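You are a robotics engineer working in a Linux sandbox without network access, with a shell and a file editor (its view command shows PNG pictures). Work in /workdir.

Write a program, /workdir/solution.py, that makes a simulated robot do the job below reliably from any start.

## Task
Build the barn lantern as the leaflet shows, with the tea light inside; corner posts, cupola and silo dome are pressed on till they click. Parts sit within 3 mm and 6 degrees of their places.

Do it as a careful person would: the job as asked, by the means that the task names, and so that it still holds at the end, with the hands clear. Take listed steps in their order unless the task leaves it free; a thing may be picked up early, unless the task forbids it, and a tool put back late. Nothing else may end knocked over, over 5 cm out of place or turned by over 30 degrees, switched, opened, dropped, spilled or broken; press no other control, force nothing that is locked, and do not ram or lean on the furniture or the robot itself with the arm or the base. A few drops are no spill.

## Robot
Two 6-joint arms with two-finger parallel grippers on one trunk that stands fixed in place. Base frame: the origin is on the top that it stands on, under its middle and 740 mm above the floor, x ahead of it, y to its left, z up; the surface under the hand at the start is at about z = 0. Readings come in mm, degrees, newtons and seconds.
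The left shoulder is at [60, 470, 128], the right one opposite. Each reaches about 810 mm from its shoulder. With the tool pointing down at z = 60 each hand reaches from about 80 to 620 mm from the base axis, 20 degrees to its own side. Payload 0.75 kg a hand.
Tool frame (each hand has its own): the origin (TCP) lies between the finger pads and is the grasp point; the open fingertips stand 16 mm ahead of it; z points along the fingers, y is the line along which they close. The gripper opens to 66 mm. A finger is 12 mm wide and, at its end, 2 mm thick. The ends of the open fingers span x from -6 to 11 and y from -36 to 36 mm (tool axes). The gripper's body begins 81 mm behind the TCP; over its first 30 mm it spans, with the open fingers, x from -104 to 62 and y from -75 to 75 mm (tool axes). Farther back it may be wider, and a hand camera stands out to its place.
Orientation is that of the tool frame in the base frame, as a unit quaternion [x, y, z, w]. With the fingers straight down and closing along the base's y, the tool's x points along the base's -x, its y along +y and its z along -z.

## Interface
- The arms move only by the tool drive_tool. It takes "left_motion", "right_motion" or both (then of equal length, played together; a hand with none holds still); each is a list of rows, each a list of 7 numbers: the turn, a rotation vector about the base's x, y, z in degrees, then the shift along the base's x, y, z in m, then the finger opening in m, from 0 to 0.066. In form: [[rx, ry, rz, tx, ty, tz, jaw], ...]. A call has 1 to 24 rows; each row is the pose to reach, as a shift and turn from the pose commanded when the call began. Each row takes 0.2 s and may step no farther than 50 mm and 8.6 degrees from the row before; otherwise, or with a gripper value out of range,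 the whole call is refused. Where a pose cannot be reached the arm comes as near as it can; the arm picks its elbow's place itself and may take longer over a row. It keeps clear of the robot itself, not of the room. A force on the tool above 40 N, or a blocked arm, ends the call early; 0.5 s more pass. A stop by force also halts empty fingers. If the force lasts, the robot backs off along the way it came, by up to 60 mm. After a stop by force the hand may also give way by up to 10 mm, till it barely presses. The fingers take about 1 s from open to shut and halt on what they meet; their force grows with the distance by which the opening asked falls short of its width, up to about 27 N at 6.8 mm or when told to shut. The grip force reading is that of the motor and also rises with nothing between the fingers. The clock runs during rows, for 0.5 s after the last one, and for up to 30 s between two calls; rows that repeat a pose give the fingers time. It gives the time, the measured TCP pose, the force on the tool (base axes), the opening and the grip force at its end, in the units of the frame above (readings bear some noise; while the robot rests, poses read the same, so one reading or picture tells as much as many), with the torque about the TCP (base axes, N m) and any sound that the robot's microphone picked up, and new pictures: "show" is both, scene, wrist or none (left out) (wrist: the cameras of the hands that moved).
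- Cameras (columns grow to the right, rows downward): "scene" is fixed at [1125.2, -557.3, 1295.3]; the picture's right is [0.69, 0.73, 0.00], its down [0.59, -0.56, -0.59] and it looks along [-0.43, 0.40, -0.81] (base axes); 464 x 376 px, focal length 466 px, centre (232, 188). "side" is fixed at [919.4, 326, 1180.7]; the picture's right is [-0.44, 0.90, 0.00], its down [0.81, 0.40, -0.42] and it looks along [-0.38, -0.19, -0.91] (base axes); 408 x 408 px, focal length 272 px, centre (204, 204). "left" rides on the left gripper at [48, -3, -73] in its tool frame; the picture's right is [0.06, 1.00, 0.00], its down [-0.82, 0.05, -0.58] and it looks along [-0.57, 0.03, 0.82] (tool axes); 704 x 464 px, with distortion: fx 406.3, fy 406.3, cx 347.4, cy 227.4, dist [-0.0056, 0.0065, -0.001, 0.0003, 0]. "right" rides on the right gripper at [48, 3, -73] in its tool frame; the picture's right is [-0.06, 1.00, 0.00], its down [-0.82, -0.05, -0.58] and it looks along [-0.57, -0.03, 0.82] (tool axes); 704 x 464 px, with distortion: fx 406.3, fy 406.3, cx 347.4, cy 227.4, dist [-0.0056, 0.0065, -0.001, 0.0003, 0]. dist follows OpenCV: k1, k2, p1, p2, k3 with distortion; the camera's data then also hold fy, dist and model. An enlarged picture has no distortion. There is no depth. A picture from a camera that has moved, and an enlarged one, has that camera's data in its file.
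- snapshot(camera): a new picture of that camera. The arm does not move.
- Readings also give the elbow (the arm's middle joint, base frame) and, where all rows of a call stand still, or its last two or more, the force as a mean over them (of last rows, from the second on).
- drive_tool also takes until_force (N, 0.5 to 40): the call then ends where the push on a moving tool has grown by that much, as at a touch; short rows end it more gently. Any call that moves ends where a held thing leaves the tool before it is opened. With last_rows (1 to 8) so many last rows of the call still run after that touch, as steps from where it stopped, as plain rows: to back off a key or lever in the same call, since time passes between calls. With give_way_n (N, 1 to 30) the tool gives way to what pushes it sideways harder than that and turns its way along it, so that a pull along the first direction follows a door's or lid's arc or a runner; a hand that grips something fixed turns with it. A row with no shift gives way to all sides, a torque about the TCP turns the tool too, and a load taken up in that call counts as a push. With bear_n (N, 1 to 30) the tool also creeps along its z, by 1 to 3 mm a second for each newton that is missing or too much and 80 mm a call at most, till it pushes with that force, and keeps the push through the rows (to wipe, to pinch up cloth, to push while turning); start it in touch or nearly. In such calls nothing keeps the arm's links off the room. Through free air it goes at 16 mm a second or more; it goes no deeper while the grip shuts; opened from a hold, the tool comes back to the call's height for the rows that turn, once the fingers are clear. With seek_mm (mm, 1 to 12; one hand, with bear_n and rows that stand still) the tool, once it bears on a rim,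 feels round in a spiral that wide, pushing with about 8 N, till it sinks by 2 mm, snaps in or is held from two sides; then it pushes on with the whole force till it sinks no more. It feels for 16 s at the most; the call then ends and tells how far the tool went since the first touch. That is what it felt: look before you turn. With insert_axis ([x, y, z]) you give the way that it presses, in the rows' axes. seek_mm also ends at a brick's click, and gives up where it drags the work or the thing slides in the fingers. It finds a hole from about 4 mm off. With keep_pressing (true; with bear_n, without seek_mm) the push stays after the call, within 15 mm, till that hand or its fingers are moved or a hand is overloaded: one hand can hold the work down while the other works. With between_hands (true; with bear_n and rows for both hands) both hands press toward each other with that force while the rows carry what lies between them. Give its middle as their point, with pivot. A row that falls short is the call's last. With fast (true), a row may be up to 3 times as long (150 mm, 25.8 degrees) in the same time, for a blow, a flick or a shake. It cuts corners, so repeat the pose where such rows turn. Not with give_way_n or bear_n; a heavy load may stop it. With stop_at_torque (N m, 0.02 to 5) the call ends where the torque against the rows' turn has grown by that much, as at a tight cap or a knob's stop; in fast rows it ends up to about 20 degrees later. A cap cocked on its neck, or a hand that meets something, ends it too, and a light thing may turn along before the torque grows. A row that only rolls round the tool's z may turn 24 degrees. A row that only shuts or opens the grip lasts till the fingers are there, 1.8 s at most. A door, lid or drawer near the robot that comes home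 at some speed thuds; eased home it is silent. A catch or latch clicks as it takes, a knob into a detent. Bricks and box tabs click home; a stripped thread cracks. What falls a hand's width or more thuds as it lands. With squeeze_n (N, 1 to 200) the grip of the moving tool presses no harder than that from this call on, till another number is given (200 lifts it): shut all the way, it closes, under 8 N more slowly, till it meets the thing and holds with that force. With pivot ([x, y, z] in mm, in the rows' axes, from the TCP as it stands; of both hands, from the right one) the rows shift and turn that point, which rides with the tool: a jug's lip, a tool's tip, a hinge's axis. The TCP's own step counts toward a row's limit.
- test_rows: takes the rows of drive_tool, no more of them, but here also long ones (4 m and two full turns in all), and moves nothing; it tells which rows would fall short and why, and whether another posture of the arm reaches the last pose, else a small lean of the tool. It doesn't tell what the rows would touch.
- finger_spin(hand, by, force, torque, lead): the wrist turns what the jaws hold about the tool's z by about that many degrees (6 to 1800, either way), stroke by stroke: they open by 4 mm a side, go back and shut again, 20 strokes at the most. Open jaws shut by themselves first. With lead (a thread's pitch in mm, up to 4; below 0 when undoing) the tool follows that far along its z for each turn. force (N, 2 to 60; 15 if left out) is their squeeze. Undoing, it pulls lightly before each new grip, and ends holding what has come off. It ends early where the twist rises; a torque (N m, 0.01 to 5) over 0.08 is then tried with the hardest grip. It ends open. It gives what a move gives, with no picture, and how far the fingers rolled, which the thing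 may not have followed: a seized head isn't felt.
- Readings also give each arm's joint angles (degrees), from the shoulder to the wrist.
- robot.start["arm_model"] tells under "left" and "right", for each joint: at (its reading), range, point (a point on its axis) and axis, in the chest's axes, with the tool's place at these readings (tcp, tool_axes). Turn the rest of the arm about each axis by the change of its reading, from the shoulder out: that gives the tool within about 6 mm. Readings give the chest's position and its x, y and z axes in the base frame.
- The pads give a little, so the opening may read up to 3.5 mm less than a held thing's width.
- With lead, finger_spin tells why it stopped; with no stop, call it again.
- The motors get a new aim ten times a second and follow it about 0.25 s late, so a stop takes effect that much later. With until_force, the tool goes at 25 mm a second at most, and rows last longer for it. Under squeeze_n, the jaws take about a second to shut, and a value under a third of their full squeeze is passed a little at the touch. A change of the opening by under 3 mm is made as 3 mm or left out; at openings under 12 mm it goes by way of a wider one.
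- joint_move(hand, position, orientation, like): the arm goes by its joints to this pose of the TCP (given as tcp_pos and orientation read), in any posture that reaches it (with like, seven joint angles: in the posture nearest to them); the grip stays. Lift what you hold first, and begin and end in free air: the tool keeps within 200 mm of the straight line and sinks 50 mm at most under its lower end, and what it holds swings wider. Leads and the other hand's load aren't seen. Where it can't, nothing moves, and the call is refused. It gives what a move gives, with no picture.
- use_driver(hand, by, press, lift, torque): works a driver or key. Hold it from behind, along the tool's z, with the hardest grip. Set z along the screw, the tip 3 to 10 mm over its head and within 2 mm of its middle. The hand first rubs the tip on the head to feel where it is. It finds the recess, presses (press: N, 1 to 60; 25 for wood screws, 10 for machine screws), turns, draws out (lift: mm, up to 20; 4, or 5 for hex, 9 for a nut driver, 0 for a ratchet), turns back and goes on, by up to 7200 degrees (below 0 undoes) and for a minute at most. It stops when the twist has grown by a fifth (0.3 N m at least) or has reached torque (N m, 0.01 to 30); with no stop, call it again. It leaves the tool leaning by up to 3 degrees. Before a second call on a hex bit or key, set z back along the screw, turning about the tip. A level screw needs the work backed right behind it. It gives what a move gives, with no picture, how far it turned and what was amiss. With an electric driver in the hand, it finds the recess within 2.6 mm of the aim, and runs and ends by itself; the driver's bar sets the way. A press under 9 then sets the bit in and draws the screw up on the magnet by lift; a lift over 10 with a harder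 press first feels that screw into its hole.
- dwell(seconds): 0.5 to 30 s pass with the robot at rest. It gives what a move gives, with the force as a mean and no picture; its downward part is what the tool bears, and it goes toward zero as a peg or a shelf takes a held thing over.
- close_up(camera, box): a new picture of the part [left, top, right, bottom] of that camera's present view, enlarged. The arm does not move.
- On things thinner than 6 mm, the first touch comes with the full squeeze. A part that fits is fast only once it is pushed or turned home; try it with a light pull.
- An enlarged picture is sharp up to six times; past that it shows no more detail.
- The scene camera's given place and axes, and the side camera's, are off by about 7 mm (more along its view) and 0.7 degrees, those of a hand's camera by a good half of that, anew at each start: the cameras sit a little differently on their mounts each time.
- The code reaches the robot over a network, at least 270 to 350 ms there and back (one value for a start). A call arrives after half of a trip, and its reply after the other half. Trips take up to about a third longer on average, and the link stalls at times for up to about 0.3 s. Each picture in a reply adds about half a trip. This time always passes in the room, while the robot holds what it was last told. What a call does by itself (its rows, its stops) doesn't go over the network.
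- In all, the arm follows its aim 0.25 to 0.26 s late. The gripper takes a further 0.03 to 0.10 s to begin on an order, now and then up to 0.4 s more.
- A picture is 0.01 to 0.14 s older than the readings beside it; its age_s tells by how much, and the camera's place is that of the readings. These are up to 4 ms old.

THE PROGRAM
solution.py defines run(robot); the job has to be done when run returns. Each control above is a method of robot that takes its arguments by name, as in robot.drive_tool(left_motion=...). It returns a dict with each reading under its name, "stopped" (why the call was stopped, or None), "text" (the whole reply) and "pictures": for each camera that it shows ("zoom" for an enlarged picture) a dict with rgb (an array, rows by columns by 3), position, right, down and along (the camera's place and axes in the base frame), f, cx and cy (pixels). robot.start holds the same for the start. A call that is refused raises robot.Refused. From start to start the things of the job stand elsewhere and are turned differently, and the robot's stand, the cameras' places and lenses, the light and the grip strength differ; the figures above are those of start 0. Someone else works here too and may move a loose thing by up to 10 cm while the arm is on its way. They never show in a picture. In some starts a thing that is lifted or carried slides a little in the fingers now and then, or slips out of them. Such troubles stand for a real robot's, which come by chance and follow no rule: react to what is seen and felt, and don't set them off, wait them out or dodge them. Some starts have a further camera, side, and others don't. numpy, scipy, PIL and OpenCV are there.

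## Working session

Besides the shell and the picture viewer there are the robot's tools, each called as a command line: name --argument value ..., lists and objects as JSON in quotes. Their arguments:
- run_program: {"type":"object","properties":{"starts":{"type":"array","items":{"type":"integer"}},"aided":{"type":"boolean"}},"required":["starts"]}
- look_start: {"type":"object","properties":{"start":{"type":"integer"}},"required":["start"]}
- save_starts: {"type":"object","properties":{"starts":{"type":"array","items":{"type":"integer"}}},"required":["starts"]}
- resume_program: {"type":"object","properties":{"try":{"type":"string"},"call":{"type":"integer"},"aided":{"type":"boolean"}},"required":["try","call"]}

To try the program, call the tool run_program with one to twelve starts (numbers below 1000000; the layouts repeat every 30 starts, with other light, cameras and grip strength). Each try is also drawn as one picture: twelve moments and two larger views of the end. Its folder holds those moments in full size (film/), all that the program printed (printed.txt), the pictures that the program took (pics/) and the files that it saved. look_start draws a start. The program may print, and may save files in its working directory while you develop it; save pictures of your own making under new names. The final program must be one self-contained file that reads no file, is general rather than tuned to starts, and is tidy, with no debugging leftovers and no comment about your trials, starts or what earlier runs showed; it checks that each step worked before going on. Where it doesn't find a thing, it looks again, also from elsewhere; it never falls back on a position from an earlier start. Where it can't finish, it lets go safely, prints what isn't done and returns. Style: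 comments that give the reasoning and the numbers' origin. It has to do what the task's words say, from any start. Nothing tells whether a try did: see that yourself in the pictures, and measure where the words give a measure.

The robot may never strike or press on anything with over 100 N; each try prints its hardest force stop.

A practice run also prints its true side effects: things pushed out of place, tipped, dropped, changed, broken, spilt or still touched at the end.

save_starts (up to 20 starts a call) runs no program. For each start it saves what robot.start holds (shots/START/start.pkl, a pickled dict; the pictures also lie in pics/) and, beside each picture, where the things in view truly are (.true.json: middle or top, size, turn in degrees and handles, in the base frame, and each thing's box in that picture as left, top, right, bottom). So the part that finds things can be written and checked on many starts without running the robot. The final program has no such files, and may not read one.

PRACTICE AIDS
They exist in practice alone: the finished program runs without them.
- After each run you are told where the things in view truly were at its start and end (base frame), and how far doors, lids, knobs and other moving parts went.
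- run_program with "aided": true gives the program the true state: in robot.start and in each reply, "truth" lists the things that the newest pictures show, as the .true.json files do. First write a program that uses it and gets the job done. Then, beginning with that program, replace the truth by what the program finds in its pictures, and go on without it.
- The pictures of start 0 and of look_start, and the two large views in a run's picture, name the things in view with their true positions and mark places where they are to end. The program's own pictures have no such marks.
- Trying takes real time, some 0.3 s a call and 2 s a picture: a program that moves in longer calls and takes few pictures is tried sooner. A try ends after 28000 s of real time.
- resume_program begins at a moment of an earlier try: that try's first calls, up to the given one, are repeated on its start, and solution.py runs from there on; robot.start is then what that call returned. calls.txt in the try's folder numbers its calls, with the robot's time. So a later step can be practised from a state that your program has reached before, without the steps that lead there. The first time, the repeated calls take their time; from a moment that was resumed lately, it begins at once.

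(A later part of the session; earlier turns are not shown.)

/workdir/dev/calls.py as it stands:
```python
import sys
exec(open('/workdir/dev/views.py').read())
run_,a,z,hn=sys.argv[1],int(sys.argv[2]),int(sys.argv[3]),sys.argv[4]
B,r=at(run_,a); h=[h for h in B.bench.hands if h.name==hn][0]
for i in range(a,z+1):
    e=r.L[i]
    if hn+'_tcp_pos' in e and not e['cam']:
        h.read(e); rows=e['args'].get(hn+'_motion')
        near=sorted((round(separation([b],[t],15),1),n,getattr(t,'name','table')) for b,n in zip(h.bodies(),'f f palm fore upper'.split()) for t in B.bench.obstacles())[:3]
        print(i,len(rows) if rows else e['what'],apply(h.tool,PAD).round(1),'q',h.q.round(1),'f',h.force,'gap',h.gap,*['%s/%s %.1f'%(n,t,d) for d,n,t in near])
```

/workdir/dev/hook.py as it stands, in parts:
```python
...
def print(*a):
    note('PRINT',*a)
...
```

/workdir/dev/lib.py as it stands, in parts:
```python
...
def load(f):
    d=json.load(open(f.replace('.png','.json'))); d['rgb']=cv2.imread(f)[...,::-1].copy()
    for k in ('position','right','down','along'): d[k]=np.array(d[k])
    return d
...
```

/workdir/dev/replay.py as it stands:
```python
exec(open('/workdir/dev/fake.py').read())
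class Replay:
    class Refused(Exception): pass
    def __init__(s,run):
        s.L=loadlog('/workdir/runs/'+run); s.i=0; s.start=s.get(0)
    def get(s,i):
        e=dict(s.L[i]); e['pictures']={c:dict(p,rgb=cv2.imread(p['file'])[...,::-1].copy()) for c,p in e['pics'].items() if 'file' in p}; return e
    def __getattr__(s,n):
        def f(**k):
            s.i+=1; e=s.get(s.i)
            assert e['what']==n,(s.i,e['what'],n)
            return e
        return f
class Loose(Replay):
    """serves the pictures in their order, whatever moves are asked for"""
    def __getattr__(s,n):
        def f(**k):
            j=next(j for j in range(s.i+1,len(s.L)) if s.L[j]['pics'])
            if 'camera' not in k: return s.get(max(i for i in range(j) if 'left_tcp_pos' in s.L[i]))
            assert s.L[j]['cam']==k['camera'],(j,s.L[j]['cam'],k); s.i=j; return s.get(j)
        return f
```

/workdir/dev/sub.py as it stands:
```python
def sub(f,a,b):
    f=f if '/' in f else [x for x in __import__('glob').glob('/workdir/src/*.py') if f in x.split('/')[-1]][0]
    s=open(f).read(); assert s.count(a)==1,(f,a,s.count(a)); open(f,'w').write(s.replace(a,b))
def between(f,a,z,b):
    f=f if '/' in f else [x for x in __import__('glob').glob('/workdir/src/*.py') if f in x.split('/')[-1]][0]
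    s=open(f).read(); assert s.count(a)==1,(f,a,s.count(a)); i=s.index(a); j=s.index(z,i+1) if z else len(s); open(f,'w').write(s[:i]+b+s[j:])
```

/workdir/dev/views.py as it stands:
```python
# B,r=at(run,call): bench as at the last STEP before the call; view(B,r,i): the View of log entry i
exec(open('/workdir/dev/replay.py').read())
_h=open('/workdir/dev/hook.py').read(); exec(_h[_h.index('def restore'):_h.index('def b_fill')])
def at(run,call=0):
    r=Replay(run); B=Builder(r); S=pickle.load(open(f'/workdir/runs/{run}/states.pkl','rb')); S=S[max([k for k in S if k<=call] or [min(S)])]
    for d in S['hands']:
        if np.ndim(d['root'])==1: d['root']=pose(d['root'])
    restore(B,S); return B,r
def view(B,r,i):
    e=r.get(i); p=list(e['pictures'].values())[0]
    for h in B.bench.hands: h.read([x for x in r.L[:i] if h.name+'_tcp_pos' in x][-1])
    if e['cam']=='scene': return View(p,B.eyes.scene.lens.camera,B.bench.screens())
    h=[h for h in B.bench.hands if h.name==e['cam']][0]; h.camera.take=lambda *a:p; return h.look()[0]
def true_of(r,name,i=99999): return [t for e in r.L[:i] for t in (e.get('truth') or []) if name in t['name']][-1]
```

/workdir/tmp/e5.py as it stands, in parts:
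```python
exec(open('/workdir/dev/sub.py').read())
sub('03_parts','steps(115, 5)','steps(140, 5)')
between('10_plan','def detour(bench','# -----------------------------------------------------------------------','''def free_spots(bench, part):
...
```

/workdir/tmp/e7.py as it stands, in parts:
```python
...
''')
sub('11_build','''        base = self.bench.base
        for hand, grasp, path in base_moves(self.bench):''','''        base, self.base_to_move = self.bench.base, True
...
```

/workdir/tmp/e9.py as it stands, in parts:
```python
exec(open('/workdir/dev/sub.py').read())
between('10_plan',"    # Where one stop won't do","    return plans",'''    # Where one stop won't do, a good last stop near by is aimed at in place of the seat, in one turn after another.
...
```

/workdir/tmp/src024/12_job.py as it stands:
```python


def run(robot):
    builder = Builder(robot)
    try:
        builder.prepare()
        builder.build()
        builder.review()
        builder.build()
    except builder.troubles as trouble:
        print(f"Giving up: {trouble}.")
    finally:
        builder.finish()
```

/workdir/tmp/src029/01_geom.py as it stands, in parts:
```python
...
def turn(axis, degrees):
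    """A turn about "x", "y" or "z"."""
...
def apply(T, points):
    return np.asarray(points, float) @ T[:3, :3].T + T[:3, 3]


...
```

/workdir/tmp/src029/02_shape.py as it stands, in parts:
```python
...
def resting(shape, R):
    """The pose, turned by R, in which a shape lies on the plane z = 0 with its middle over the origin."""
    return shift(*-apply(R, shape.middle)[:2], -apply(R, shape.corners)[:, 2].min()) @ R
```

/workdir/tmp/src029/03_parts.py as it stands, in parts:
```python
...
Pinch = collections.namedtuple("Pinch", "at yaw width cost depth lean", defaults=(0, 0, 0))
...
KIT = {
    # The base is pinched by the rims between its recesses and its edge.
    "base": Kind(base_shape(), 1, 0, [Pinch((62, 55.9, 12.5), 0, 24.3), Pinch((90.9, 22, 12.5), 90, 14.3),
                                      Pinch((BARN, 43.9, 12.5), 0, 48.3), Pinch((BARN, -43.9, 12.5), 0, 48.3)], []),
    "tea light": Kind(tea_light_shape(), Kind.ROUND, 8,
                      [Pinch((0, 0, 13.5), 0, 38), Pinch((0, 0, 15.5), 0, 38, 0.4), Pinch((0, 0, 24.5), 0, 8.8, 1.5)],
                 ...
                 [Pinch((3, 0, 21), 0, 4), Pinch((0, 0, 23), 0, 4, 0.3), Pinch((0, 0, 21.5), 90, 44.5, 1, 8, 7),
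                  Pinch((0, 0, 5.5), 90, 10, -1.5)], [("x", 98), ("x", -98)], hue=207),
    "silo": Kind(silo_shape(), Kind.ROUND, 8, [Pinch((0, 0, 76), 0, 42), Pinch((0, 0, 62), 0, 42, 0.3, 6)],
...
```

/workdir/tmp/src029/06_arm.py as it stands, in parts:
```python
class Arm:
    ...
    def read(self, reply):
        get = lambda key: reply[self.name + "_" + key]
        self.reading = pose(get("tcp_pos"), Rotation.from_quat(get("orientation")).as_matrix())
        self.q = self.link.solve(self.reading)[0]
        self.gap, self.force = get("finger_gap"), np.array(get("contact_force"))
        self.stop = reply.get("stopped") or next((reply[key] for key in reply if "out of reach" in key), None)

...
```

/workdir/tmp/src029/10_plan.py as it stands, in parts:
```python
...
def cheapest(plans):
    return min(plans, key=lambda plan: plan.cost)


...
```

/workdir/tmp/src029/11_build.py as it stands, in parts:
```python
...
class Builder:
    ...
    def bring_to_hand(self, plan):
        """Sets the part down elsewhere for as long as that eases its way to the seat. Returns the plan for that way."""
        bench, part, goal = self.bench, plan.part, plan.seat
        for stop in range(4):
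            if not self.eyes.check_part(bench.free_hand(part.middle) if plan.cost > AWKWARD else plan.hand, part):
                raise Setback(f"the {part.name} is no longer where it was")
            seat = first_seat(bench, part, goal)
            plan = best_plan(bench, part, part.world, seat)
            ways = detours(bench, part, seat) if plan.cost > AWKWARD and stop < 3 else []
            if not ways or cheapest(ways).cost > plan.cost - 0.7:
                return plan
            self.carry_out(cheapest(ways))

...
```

```bash
cd /workdir && cat > tmp/z.py <<'E'
exec(open('/workdir/dev/views.py').read())
for run_,cs in ('029_start106',(967,1022,1077)),('029_start96',(857,912,969,1091)):
    L=pickle.load(open(f'runs/{run_}/log.pkl','rb'))
    for c in cs:
        t=[t for e in L[:c+1] for t in e.get('truth') or [] if 'vane' in t['name']][-1]; print({k:t[k] for k in t if k in('centre','size','tilt')})
k=KIT['vane']
for a in 97,98,99,100: print(a,apply(resting(k.shape,turn('x',a)),k.shape.middle))
E
OMP_NUM_THREADS=1 python3 tmp/z.py; grep -n -A4 "^def resting" src/*.py; grep -B1 "CARRY vane" runs/029_start{96,106}/notes.txt | grep gauge | sed 's/.*err/err/' | head -12
```

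```text
{'centre': [310.0, 376.0, 4.0], 'size': [45.0, 10.0, 30.0], 'tilt': 99}
{'centre': [380.0, 375.0, 12.0], 'size': [45.0, 10.0, 30.0], 'tilt': 99}
{'centre': [381.0, 375.0, 12.0], 'size': [45.0, 10.0, 30.0], 'tilt': 99}
{'centre': [336.0, 65.0, 4.0], 'size': [45.0, 10.0, 30.0], 'tilt': 99}
{'centre': [184.0, 248.0, 4.0], 'size': [45.0, 10.0, 30.0], 'tilt': 99}
{'centre': [310.0, 148.0, 4.0], 'size': [45.0, 10.0, 30.0], 'tilt': 99}
{'centre': [209.0, 224.0, 4.0], 'size': [45.0, 10.0, 30.0], 'tilt': 99}
97 [0.   0.   4.72]
98 [0.   0.   4.68]
99 [0.   0.   4.63]
100 [0.   0.   4.58]
src/02_shape.py:146:def resting(shape, R):
src/02_shape.py-147-    """The pose, turned by R, in which a shape lies on the plane z = 0 with its middle over the origin."""
src/02_shape.py-148-    return shift(*-apply(R, shape.middle)[:2], -apply(R, shape.corners)[:, 2].min()) @ R
err [-4.  -1.2 -0.6] tilt 99/99
err [-4.  -0.  -0.2] tilt 99/99
err [-4.   0.2 -0.5] tilt 99/99
err [-3.9  0.9 -0.5] tilt 99/99
err [-3.7  0.  -0.6] tilt 99/99
err [-4.2 -0.1 -0.2] tilt 99/99
err [-4.2  0.1 -0.3] tilt 99/99
err [-2.6  0.5 -0.4] tilt 0/0
err [-0.7  0.4 -0.3] tilt 99/99
err [ 0.8  0.2 -0.5] tilt 99/99
err [ 0.5  0.  -0.6] tilt 99/99
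err [ 0.8  0.4 -0.6] tilt 99/99
```

```bash
cd /workdir && python3 - <<'E'
exec(open('dev/sub.py').read())
sub('11_build',"cheapest(ways).cost > plan.cost - 0.7:","cheapest(ways).cost > plan.cost - 0.7 - stop:  # each further stop has to gain more")
sub('03_parts','''                  Pinch((0, 0, 5.5), 90, 10, -1.5)], [("x", 98), ("x", -98)], hue=207),''','''                  Pinch((0, 0, 5.5), 90, 10, -2.5), Pinch((0, 0, 5.5), 90, 10, -2, -1)],
                 [("x", 99), ("x", -99)], hue=207),''')
E
grep -B5 -A8 "keeps the fingers" runs/029_start95/notes.txt | cut -c1-170; export OMP_NUM_THREADS=1; python3 dev/calls.py 029_start95 122 133 left | cut -c1-200 | tail -9; python3 tmp/lv.py 029_start106 967 | cut -c1-220
```

```text
 104  233.7   locate cupola 0.90 [293. 360.  14.] err [ 0.4 -2.9 -0.2] tilt 76/77
 104  233.7 stock tea light:err [-2.5 -5.1  0.1] tilt 1/0 roof:err [-2.8 -3.5 -0.1] tilt 0/0 cupola:err [ 0.4 -2.9 -0.2] tilt 76/77 vane:err [-0.4 -3.  -0.5] tilt 1/0 sil
 104  233.7 STEP tea light 1
 113  310.3   base at [549.  77.   7.] -27 chg [81.7 53.9  0.   0.   0.  -1.7] err [-0.8 -4.3  0.2] tilt 0/0
 117  323.2   aim base [0.  0.1 0.3] pts 786 0.99
 132  342.5 PRINT Setback: something keeps the fingers from the base.
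 133  348.2 STEP tea light 1
 142  393.8   base at [549.  77.   7.] -27 chg [-0.1  0.   0.   0.   0.  -0. ] err [-0.8 -4.2  0.2] tilt 0/0
 147  403.4   aim base [0.1 0.  0.5] pts 470 0.95
 150  407.0   aim base [ 0.2 -0.3  0.5] pts 556 0.99
 155  415.7   picked base gap 48.00 off [ 1.6 -0.3  0.2]
 169  444.8   base at [495.  79.   7.] -12 chg [-0.3 -1.  -1.3  0.   0.7 -1. ] err [-0.3 -4.3  0.2] tilt 0/0
 177  465.7   base at [494.  79.   7.] -12 chg [-0.2 -0.2 -0.   0.   0.   0. ] err [-0.6 -4.4  0.2] tilt 0/0
 183  483.1   aim base [-0.3  0.3  0.7] pts 594 0.99
125 1 [488.4  64.4  23.4] q [-43.1  65.1  18.1   0.2  97.4 -17.4] f [-2.3  3.7  1.5] gap 66.0 f/base 5.4 f/base 5.7 f/cupola 15.0
126 1 [490.3  65.   23. ] q [-42.9  66.6  15.2   0.1  98.8 -17.2] f [ 1.3 -2.4  0.5] gap 66.0 f/base 5.2 f/base 5.4 upper/leaflet 14.5
127 1 [489.5  65.8  18.1] q [-42.9  64.1  21.1   0.2  95.4 -17.5] f [10.5 -9.6  2.3] gap 65.9 f/base 0.2 f/base 0.4 f/table 14.4
128 1 [488.2  66.2  20.6] q [-43.   64.8  19.3   0.2  96.9 -17.4] f [-8.7  8.4 -0.5] gap 66.0 f/base 2.6 f/base 3.0 f/cupola 15.0
129 1 [488.1  65.9  20.7] q [-43.   65.1  18.7   0.2  97.3 -17.4] f [-0.9  1.9  1.7] gap 66.0 f/base 2.7 f/base 3.1 f/cupola 15.0
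130 1 [488.1  66.   20.7] q [-43.   64.9  19.1   0.2  97.1 -17.4] f [-2.   2.5  1.2] gap 66.0 f/base 2.7 f/base 3.1 f/cupola 15.0
131 1 [487.5  65.3  20.8] q [-43.1  65.   18.8   0.2  97.2 -17.4] f [-2.   2.6  2. ] gap 66.0 f/base 2.8 f/base 3.2 f/cupola 15.0
132 1 [487.6  66.3  20.5] q [-43.   65.5  17.9   0.2  97.9 -17.4] f [-8.1  5.2  1.1] gap 66.0 f/base 2.5 f/base 3.0 upper/leaflet 14.8
133 24 [323.3 514.3 268.3] q [ 10.1 -15.7  96.8   0.1  99.5  10. ] f [ 6.8 -0.5  3.7] gap 66.0 f/base 15.0 f/base 15.0 f/cupola 15.0
first_seat 15s
plan 7.25 left [408.1  27.2 173.3] yaw 148
  tilt 20 lean -2 effort 0.41 strain [0.1 0.  0. ] q [-23.8  -9.5 148.2  13.3  22.5 -28.9] crowd 0.52 25 own 1.2 f/table 1.1 f/table 1.9 f/tray 14.2
  tilt 80 lean -0 effort 6.01 strain [0.8 0.8 0.7] q [-29.9  43.5  67.5 -79.6  88.2 -67. ] crowd 2.32 25 own 1.2 f/cupola 4.2 f/cupola 4.6 f/base 15.0
detours 13s [np.float64(6.2), np.float64(6.2), np.float64(6.2), np.float64(12.7), np.float64(6.2), np.float64(6.2), np.float64(6.2), np.float64(6.2), np.float64(12.7), np.float64(6.2), np.float64(6.2), np.float64(6.3)]
plan 6.19 left [380.  425.   12.6] yaw -60
  tilt 2 lean -2 effort 0.01 strain [0. 0. 0.] q [-18.7   0.5 133.7  -2.1  45.6 -10.7] crowd 0.19 25 own 2.2 f/table 1.6 f/table 2.4 f/tray 10.4
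  tilt 1 lean 0 effort 0.00 strain [0. 0. 0.] q [-10.    4.2 126.5   1.3  48.5 141.5] crowd 0.02 25 own 2.2 f/tray 2.7 f/tray 2.7 f/table 10.5
plan 6.19 left [408.1  27.2 173.3] yaw 148
  tilt 29 lean 0 effort 0.69 strain [0. 0. 0.] q [ -0.   20.6 107.4 -14.   78.  158.3] crowd 0.52 25 own 1.1 f/tray 1.6 f/tray 1.6 f/table 9.4
  tilt 70 lean -0 effort 4.48 strain [0.5 0.5 0.4] q [-30.9  40.8  65.2 -70.1  85.4 -72.5] crowd 2.50 25 own 1.1 f/cupola 4.1 f/cupola 4.7 f/base 15.0
```

```bash
cd /workdir && grep -h " stock " runs/029_*/notes.txt runs/027_*/notes.txt | sed "s/.*('right'/('right'/" | cut -c1-110; python3 dev/calls.py 029_start95 114 124 left | cut -c1-110
```

```text
('right', [-1.1, 0.1, 0.4, 4.0, -0.5, -3.2]) ('left', [1.1, -0.2, -0.1, -2.6, 1.3, -3.4])
('right', [0.1, -0.0, -0.3, -0.3, 0.4, -1.1]) ('left', [0.0, -0.2, -0.1, -0.4, 0.2, -2.0])
('right', [0.6, 0.4, -0.2, -3.3, 0.5, 1.3]) ('left', [0.0, -0.3, 0.2, -1.1, -1.7, 2.1])
('right', [1.3, 0.3, -0.3, -3.3, -1.7, -5.0]) ('left', [0.2, -0.4, 0.0, -0.8, -0.8, 0.5])
('right', [1.3, -0.1, 0.3, -4.2, -0.8, -2.2]) ('left', [0.6, -0.2, 0.0, -1.7, 0.6, 0.5])
('right', [0.3, 0.8, -0.8, -1.1, -1.6, 0.0]) ('left', [-0.5, 0.2, -0.5, 1.9, -1.9, -1.7])
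('right', [0.1, -0.3, -0.5, -1.3, 1.2, 2.4]) ('left', [0.2, 0.1, 0.6, -1.3, -1.2, 0.6])
('right', [0.5, -0.2, -0.4, -0.5, -0.7, -1.1]) ('left', [-2.3, 0.3, -0.0, 8.8, -0.3, -3.8])
('right', [-0.1, 0.1, -0.0, -1.5, 1.0, -0.4]) ('left', [-0.8, 0.5, -0.2, 0.7, -1.8, -2.3])
('right', [1.1, 0.0, 0.1, -4.6, 0.8, 1.9]) ('left', [-0.2, -0.1, -0.3, -0.2, 0.5, 0.8])
('right', [-0.1, 0.3, 0.4, 1.1, -0.4, 1.0]) ('left', [0.8, -0.3, -0.0, -2.1, 1.7, 1.2])
('right', [-0.1, 0.4, 0.2, 1.0, 0.2, -1.1]) ('left', [-0.1, -0.3, -0.3, 1.0, 1.7, -0.6])
('right', [-0.2, 0.1, -0.0, -1.5, 1.0, -0.5]) ('left', [-0.7, 0.4, -0.2, 0.7, -1.8, -2.1])
('right', [-0.1, -0.3, 0.4, 0.3, -0.7, -3.9]) ('left', [0.1, 0.3, -0.0, 0.2, 0.2, 2.0])
('right', [-0.2, 0.3, 0.3, 1.3, -0.7, -2.5]) ('left', [0.6, -0.4, -0.1, -1.5, 0.6, 1.0])
('right', [0.5, 0.4, -0.0, -0.7, 1.3, 3.3]) ('left', [0.1, 0.1, -0.0, 1.1, 3.2, 0.2])
('right', [0.4, -0.1, 0.3, -4.8, 1.0, -0.7]) ('left', [-1.1, 0.5, -0.8, 0.1, -3.3, -2.3])
('right', [-1.0, -0.6, -0.2, 1.3, 2.9, -1.4]) ('left', [1.3, -0.4, 0.1, -5.5, -0.3, -4.2])
('right', [-0.6, -0.3, -0.0, 3.2, -0.8, 5.3]) ('left', [0.4, 0.5, 0.0, 0.4, 0.8, 1.5])
('right', [0.1, 0.2, -0.4, -0.3, 0.4, -1.1]) ('left', [0.0, 0.0, -0.2, -0.3, 0.2, -2.2])
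('right', [-0.9, 0.1, -0.1, 2.8, -0.8, -2.8]) ('left', [0.6, -0.1, -0.1, -1.3, -0.6, -0.6])
('right', [1.2, 0.3, -0.1, -3.4, -1.8, -5.0]) ('left', [0.3, -0.4, 0.0, -0.7, -0.8, 0.6])
114 1 [390.7  55.4  77.4] q [ -59.7   26.    84.5   27.5   56.1 -106.4] f [ 1.3 -0.6  4.7] gap 66.0 f/base 15.
115 21 [487.   68.5  51.7] q [-42.9  60.7  21.3   0.3  97.7 -17.6] f [-10.2  10.1  -0.3] gap 66.0 f/base 15.0 
118 8 [491.1  63.4  28.7] q [-43.   65.5  16.3   0.3  98.  -17.4] f [-3.2  2.   1.5] gap 66.0 f/base 11.0 f/ba
119 1 [490.4  62.8  21.3] q [-43.   66.2  16.3   0.   97.7 -17.4] f [ 4.4 -4.  -0.7] gap 66.0 f/base 3.6 f/bas
120 1 [490.6  63.5  18.1] q [-43.   66.2  16.9   0.2  97.3 -17.4] f [ 7.7 -7.   0.2] gap 66.0 f/base 0.3 f/bas
121 1 [490.1  63.1  26.4] q [-43.1  65.6  16.6   0.3  97.9 -17.5] f [-5.7  6.1  0.6] gap 66.0 f/base 8.7 f/bas
122 1 [489.2  63.4  18.3] q [-43.1  65.7  17.9   0.2  96.9 -17.4] f [ 7.4 -8.   0.8] gap 65.9 f/base 0.5 f/bas
123 1 [489.9  64.2  23.9] q [-43.   65.3  17.5   0.3  97.5 -17.4] f [-1.9  1.8  1.2] gap 66.0 f/base 6.0 f/bas
124 1 [489.4  63.9  24.6] q [-43.   65.2  17.6   0.1  97.5 -17.2] f [-6.6  5.4  1.3] gap 66.0 f/base 6.9 f/bas
```

```bash
cd /workdir && wc -l src/*.py && grep -n "def move_base" -A70 src/*.py | head -150
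```

```text
    83 src/01_geom.py
   148 src/02_shape.py
   259 src/03_parts.py
   315 src/04_fit.py
    69 src/05_kin.py
   108 src/06_arm.py
   214 src/07_hand.py
   125 src/08_bench.py
   376 src/09_eyes.py
   324 src/10_plan.py
   283 src/11_build.py
    12 src/12_job.py
  2316 total
src/11_build.py:174:    def move_base(self):
src/11_build.py-175-        """Shifts and turns the base to where the hands reach the seats that are left."""
src/11_build.py-176-        base, self.base_to_move = self.bench.base, True
src/11_build.py-177-        moves, again = base_moves(self.bench)
src/11_build.py-178-        for hand, grasp, path in moves:
src/11_build.py-179-            self.eyes.check_base(hand)
src/11_build.py-180-            self.pick(hand, base, grasp)
src/11_build.py-181-            lift = path[0, 2, 3]
src/11_build.py-182-            hand.straight(shift(0, 0, lift) @ hand.tool, 4)
src/11_build.py-183-            marks = [hand.q] + [hand.solve(T @ inv(base.local))[0] for T in path[1:]]
src/11_build.py-184-            hand.follow([q for a, b in zip(marks, marks[1:]) for q in np.linspace(a, b, 5)[1:]])
src/11_build.py-185-            hand.straight(shift(0, 0, -lift) @ path[-1] @ inv(base.local), 4)
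src/11_build.py-186-            self.let_go(hand, grasp.opening)
src/11_build.py-187-            self.eyes.check_base(hand)
src/11_build.py-188-        self.base_to_move = again
src/11_build.py-189-
src/11_build.py-190-    def look_round(self, seats):
src/11_build.py-191-        """Brings the picture of the bench up to date, after a setback or in case somebody has moved a thing."""
src/11_build.py-192-        bench, eyes = self.bench, self.eyes
src/11_build.py-193-        if not eyes.ready:
src/11_build.py-194-            eyes.take_stock()
src/11_build.py-195-        for hand in bench.hands:
src/11_build.py-196-            if hand.load:
src/11_build.py-197-                self.set_down(hand)
src/11_build.py-198-        if bench.base.doubted:
src/11_build.py-199-            eyes.check_base(bench.free_hand(bench.base.middle))
src/11_build.py-200-        eyes.watch([eyes.check_tray(tray) for tray in bench.trays.values()])
src/11_build.py-201-        for part in bench.loose():
src/11_build.py-202-            if part.doubted or (not part.known and part.name in [seat.name for seat in seats]):
src/11_build.py-203-                eyes.seek(part)
src/11_build.py-204-
src/11_build.py-205-    def bring_to_hand(self, plan):
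src/11_build.py-206-        """Sets the part down elsewhere for as long as that eases its way to the seat. Returns the plan for that way."""
src/11_build.py-207-        bench, part, goal = self.bench, plan.part, plan.seat
src/11_build.py-208-        for stop in range(4):
src/11_build.py-209-            if not self.eyes.check_part(bench.free_hand(part.middle) if plan.cost > AWKWARD else plan.hand, part):
src/11_build.py-210-                raise Setback(f"the {part.name} is no longer where it was")
src/11_build.py-211-            seat = first_seat(bench, part, goal)
src/11_build.py-212-            plan = best_plan(bench, part, part.world, seat)
src/11_build.py-213-            ways = detours(bench, part, seat) if plan.cost > AWKWARD and stop < 3 else []
src/11_build.py-214-            if not ways or cheapest(ways).cost > plan.cost - 0.7 - stop:  # each further stop has to gain more
src/11_build.py-215-                return plan
src/11_build.py-216-            self.carry_out(cheapest(ways))
src/11_build.py-217-
src/11_build.py-218-    def make_room(self):
src/11_build.py-219-        """Moves the base to a good stance, and then takes away the parts that the lantern would hem in there."""
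src/11_build.py-220-        bench = self.bench
src/11_build.py-221-        self.move_base()
src/11_build.py-222-        for seat in bench.seats:
src/11_build.py-223-            for part in bench.loose(seat.name):
src/11_build.py-224-                if part.known and part.kind.stands and hemmed_in(bench, part, seat):
src/11_build.py-225-                    self.bring_to_hand(best_plan(bench, part, part.world, seat))
src/11_build.py-226-
src/11_build.py-227-    def fill_one(self, seats):
src/11_build.py-228-        """Does the next piece of work on one of these seats."""
src/11_build.py-229-        bench = self.bench
src/11_build.py-230-        for seat in seats:
src/11_build.py-231-            if seat.part:
src/11_build.py-232-                return self.press_home(seat)
src/11_build.py-233-            for part in bench.loose(seat.name):
src/11_build.py-234-                if part.known and seat.holds(part):  # it has fallen into place
src/11_build.py-235-                    return self.confirm(bench.free_hand(seat.middle), part, seat, glance=False)
src/11_build.py-236-        plan = next_plan(bench, seats)
src/11_build.py-237-        if self.base_to_move or (plan.cost > AWKWARD and not plan.part.kind.stands):
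src/11_build.py-238-            self.make_room()
src/11_build.py-239-            plan = next_plan(bench, seats)
src/11_build.py-240-        plan = self.bring_to_hand(plan)
src/11_build.py-241-        if plan.cost >= HOPELESS:
src/11_build.py-242-            bench.daring = min(bench.daring + 1.5, 9)  # the hand's shapes are generous, and all things give a little
src/11_build.py-243-            raise Setback(f"no hand can take the {plan.part.name} to its seat")
src/11_build.py-244-        self.carry_out(plan)
```

```bash
cd /workdir && cat src/12_job.py
```

```text
def run(robot):
    builder = Builder(robot)
    try:
        builder.build()
        builder.review()
        builder.build()
    except builder.troubles as trouble:
        print(f"Giving up: {trouble}.")
    finally:
        builder.finish()
```

```bash
cd /workdir && cat src/11_build.py
```

```text
# ----------------------------------------------------------------------------
# Building: one hand carries a part, and the other one watches it from the side
# ----------------------------------------------------------------------------

class Builder:
    def __init__(self, robot):
        self.bench = Bench(robot)
        self.eyes = Eyes(robot, self.bench)
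        self.troubles = Setback, robot.Refused
        self.base_to_move = True

    def aim_at(self, hand, part):
        """Makes sure that a part is still there. Returns its pose for this hand, off as that is in this posture."""
        views = self.eyes.look_at(hand, [part])
        if not self.eyes.take_aim(views, part):
            part.chain()[-1].doubted = True
            raise Setback(f"the {part.name} is no longer where it was")
        if self.eyes.watch(views[:1]):
            raise Setback(f"something near the {part.name} has been moved")
        return hand.tool @ inv(views[0].camera.parent.world) @ part.world

    def approach(self, hand, part, grasp, short=0.0):
        """Brings the fingers to a pose on the part, or so many mm short of it. Returns the tool's pose for it."""
        hand.other.park()
        hand.fingers(grasp.opening)
        with hand.trying(part.world @ grasp.tool):
            hand.travel(hand.solve(part.world @ grasp.tool @ shift(0, 0, -APPROACH))[0])
        for back, within in (20, 2), (short, 0.8):
            T = self.aim_at(hand, part) @ grasp.tool
            with hand.trying(T):
                hand.straight(T @ shift(0, 0, -back), 4)
                if not hand.settle(T @ shift(0, 0, -back), within=within):
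                    raise Setback(f"something keeps the fingers from the {part.name}")
        return T

    def pick(self, hand, part, grasp):
        """Pinches a part. The gap reads up to a fifth less than its width, as the pads and the fingers give."""
        T = self.approach(hand, part, grasp)
        hand.fingers(0)
        if np.linalg.norm((apply(inv(T) @ hand.tool, PAD) - PAD)[::2]) > 3:  # a sticking joint has given way meanwhile
            hand.fingers(grasp.opening)
            hand.settle(T)
            hand.fingers(0)
        if not max(0.78 * grasp.width - 3, 1.5) < hand.gap < grasp.width + 2:
            gap, part.doubted = hand.gap, True
            self.let_go(hand, grasp.opening)
            raise Setback(f"the fingers have shut to {gap:.0f} mm, which isn't the {part.name}")
        hand.load, part.parent, part.local = part, hand.frame, inv(grasp.tool)

    def let_go(self, hand, opening):
        hand.straight(shift(0, 0, -1) @ hand.tool)  # it stays down but ends its push, or it would jump
        if hand.load:
            hand.drop_load()
        hand.fingers(opening)
        hand.straight(hand.tool @ shift(0, 0, -APPROACH), 5)

    def tool_for(self, plan, height):
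        """The tool's pose that holds the part so high above its seat."""
        T = shift(0, 0, height) @ plan.seat.world @ plan.spin @ inv(plan.part.local)
        if plan.hand.solve(T)[1] < -10:
            raise Setback(f"the seat of the {plan.part.name} has got out of reach")
        return T

    def line_up(self, plan):
        """Holds the part above its seat, and measures it there from three sides."""
        hand, part, seat = plan.hand, plan.part, plan.seat
        for _ in range(3):
            hand.straight(self.tool_for(plan, seat.entry + HOVER), 5)
            before = apply(part.world, part.shape.corners)
            views = self.eyes.close_looks(hand.other, [part, seat]) or [self.eyes.overview(part.middle, 100)]
            if not self.eyes.gauge(views + self.eyes.look_at(hand, [part, seat]), part, seat):
                raise Setback(f"the {part.name} is not to be seen in the fingers")
            if np.abs(apply(part.world, part.shape.corners) - before).max() < 7:
                break

    def glance(self, part, seat):
        """Measures a part against its seat with both hands' cameras, from where they are."""
        views = [view for hand in self.bench.hands for view in self.eyes.look_at(hand, [part, seat])]
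        return self.eyes.gauge(views, part, seat)

    def insert(self, plan):
        """Tries the mouth of the seat lightly until the part goes in, and leads it down. Tells whether it is in."""
        hand, part, seat = plan.hand, plan.part, plan.seat
        self.bench.clicked = False
        for _ in range(6):
            hand.straight(self.tool_for(plan, seat.entry + 4), 3)
            self.glance(part, seat)
            foot, home = part.local[:3, 3], self.tool_for(plan, 0)
            hand.settle(shift(0, 0, seat.entry + 3) @ home, foot, 0.7)
            height = hand.sink(home, foot, (0, 0, 1, 2), seat.entry - 4)
            # The fence's slot has 0.4 mm of play and no chamfer, so the fence is rubbed across it.
            for across in (1.2, 2.5, 0, -1.2, -2.5, 0) if part.name == "fence" else ():
                if seat.entry - 3.5 < height < seat.entry + 3:
                    height = hand.sink(pose(across * seat.world[:3, 1]) @ home, foot, (2,), seat.entry - 4)
            if height < seat.entry - 3.5:
                pushes = (0, 1) if not seat.parent else (1, 3) if part.kind.clicks else (1, 3, 5, 7)
                height = hand.sink(home, foot, pushes)
                self.glance(part, seat)  # it may have slid in the fingers, and then sits deeper than it feels
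                grounded = separation(hand.bodies()[:2], [self.bench.base]) < 1  # then it slips in when it is let go
                return self.bench.clicked or grounded or min(height, part.middle[2] - seat.middle[2]) < 3
        return False

    def place(self, plan):
        """Takes the held part to its seat or to a spot on the way, sets it in and lets go."""
        hand, part, seat = plan.hand, plan.part, plan.seat
        with hand.trying(seat.world @ plan.spin @ plan.grasp.tool):
            hand.travel(hand.solve(self.tool_for(plan, seat.entry + HOVER))[0])
            for _ in range(3):
                self.line_up(plan)
                if self.insert(plan):
                    break
            else:
                raise Setback(f"the {part.name} doesn't go into its seat")
        if seat.parent and part.kind.clicks:  # from about 20 N on, it would slide through the fingers
            hand.sink(self.tool_for(plan, 0), part.local[:3, 3], (6, 9, 12, 15), -1.5)
        self.let_go(hand, plan.release)
        if seat in self.bench.seats:
            seat.clicked = self.bench.clicked and bool(part.kind.clicks)
            self.confirm(hand, part, seat)

    def confirm(self, hand, part, seat, glance=True):
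        """Makes sure that a part sits in its seat; where a glance leaves doubt, by looks from elsewhere."""
        inspected = lambda looker: self.eyes.gauge(self.eyes.inspect(looker, [seat]), part, seat) and seat.holds(part)
        if not (seat.clicked or (glance and self.glance(part, seat) and seat.holds(part))
                or inspected(hand) or inspected(hand.other)):
            raise Setback(f"the {part.name} doesn't sit in its place")
        seat.fill(part)

    def press_home(self, seat):
        """Presses a seated part with the fingertips, ever harder, till it clicks."""
        hand, grasp = best_press(self.bench, seat.part)
        T = self.approach(hand, seat.part, grasp, short=3)
        self.bench.clicked = False
        seat.presses += 1
        with contextlib.suppress(Setback):  # the robot's own stop at 40 N ends the hardest press
            hand.sink(T, PAD, [0, *range(2, 33 if seat.presses == 1 else 42, 3)], -6)
        self.let_go(hand, grasp.opening)
        seat.clicked, part = self.bench.clicked, seat.part
        seat.clear()
        self.confirm(hand, part, seat)
        # A click may go unheard. Before it, a part stands 1.2 to 1.5 mm proud.
        seat.clicked |= (seat.local - seat.home)[2, 3] < 0.5

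    def carry_out(self, plan):
        """Takes a part to its seat. If that fails twice, the part is put back where it was."""
        hand, part, grasp = plan.hand, plan.part, plan.grasp
        back = Plan(0, hand, part, Seat(part.name, None, part.world, entry=12), grasp, np.eye(4), grasp.opening)
        on_base = self.bench.ground(part.middle[None])[0] == YARD
        self.pick(hand, part, grasp)
        raised = shift(0, 0, max(LIFT, on_base * (part.kind.entry + HOVER))) @ hand.tool
        for attempt, aim in enumerate((plan, plan, back)):
            try:
                if attempt == 0:
                    hand.straight(raised, 4)
                elif attempt == 1:
                    self.bench.park()
                    self.eyes.check_base(hand.other)
                return self.place(aim)
            except self.troubles as trouble:
                if not hand.load or aim is back:
                    raise
                print(f"Setback: {trouble}.")

    def set_down(self, hand):
        """Lowers what a hand still holds until it rests on something, and lets go."""
        part, self.bench.clicked = hand.load, False
        with contextlib.suppress(*self.troubles):
            hand.sink(shift(0, 0, -apply(part.world, part.shape.cloud)[:, 2].min()) @ hand.tool, PAD, (0, 1, 2))
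        part.doubted = True
        self.let_go(hand, hand.gap + 16)

    def move_base(self):
        """Shifts and turns the base to where the hands reach the seats that are left."""
        base, self.base_to_move = self.bench.base, True
        moves, again = base_moves(self.bench)
        for hand, grasp, path in moves:
            self.eyes.check_base(hand)
            self.pick(hand, base, grasp)
            lift = path[0, 2, 3]
            hand.straight(shift(0, 0, lift) @ hand.tool, 4)
            marks = [hand.q] + [hand.solve(T @ inv(base.local))[0] for T in path[1:]]
            hand.follow([q for a, b in zip(marks, marks[1:]) for q in np.linspace(a, b, 5)[1:]])
            hand.straight(shift(0, 0, -lift) @ path[-1] @ inv(base.local), 4)
            self.let_go(hand, grasp.opening)
            self.eyes.check_base(hand)
        self.base_to_move = again

    def look_round(self, seats):
        """Brings the picture of the bench up to date, after a setback or in case somebody has moved a thing."""
        bench, eyes = self.bench, self.eyes
        if not eyes.ready:
            eyes.take_stock()
        for hand in bench.hands:
            if hand.load:
                self.set_down(hand)
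        if bench.base.doubted:
            eyes.check_base(bench.free_hand(bench.base.middle))
        eyes.watch([eyes.check_tray(tray) for tray in bench.trays.values()])
        for part in bench.loose():
            if part.doubted or (not part.known and part.name in [seat.name for seat in seats]):
                eyes.seek(part)

    def bring_to_hand(self, plan):
        """Sets the part down elsewhere for as long as that eases its way to the seat. Returns the plan for that way."""
        bench, part, goal = self.bench, plan.part, plan.seat
        for stop in range(4):
            if not self.eyes.check_part(bench.free_hand(part.middle) if plan.cost > AWKWARD else plan.hand, part):
                raise Setback(f"the {part.name} is no longer where it was")
            seat = first_seat(bench, part, goal)
            plan = best_plan(bench, part, part.world, seat)
            ways = detours(bench, part, seat) if plan.cost > AWKWARD and stop < 3 else []
            if not ways or cheapest(ways).cost > plan.cost - 0.7 - stop:  # each further stop has to gain more
                return plan
            self.carry_out(cheapest(ways))

    def make_room(self):
        """Moves the base to a good stance, and then takes away the parts that the lantern would hem in there."""
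        bench = self.bench
        self.move_base()
        for seat in bench.seats:
            for part in bench.loose(seat.name):
                if part.known and part.kind.stands and hemmed_in(bench, part, seat):
                    self.bring_to_hand(best_plan(bench, part, part.world, seat))

    def fill_one(self, seats):
        """Does the next piece of work on one of these seats."""
        bench = self.bench
        for seat in seats:
            if seat.part:
                return self.press_home(seat)
            for part in bench.loose(seat.name):
                if part.known and seat.holds(part):  # it has fallen into place
                    return self.confirm(bench.free_hand(seat.middle), part, seat, glance=False)
        plan = next_plan(bench, seats)
        if self.base_to_move or (plan.cost > AWKWARD and not plan.part.kind.stands):
            self.make_room()
            plan = next_plan(bench, seats)
        plan = self.bring_to_hand(plan)
        if plan.cost >= HOPELESS:
            bench.daring = min(bench.daring + 1.5, 9)  # the hand's shapes are generous, and all things give a little
            raise Setback(f"no hand can take the {plan.part.name} to its seat")
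        self.carry_out(plan)
        bench.daring = 0.0

    def build(self):
        """Works through the leaflet, and gives up where twelve tries in a row bring no seat nearer."""
        tries = collections.Counter()
        while seats := self.bench.next_seats():
            tries[tuple(seats)] += 1
            if tries[tuple(seats)] > 12:
                raise Setback(f"the {seats[0].name} can't be fitted")
            try:
                self.look_round(seats)
                self.fill_one(seats)
            except self.troubles as trouble:
                print(f"Setback: {trouble}.")
                with contextlib.suppress(*self.troubles):
                    if not any(hand.load for hand in self.bench.hands):
                        self.bench.park()

    def review(self):
        """The vane turns at a touch and the fence only stands in its slot, so these are looked at once more."""
        for seat in self.bench.seats:
            if seat.name in ("vane", "fence"):
                part = seat.part
                seat.clear()
                with contextlib.suppress(*self.troubles):  # its seat then stays open for another round
                    self.confirm(self.bench.free_hand(seat.middle), part, seat, glance=False)

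    def finish(self):
        """Lets go, takes the hands clear and tells what is not done."""
        for hand in self.bench.hands:
            with contextlib.suppress(*self.troubles):
                if hand.load:
                    self.set_down(hand)
                hand.park()
        for seat in self.bench.seats:
            if not seat.part:
                print(f"Not done: a {seat.name} is not in its place.")
            elif seat.kind.clicks and not seat.clicked:
                print(f"Not done: a {seat.name} is in its place but hasn't clicked.")
```

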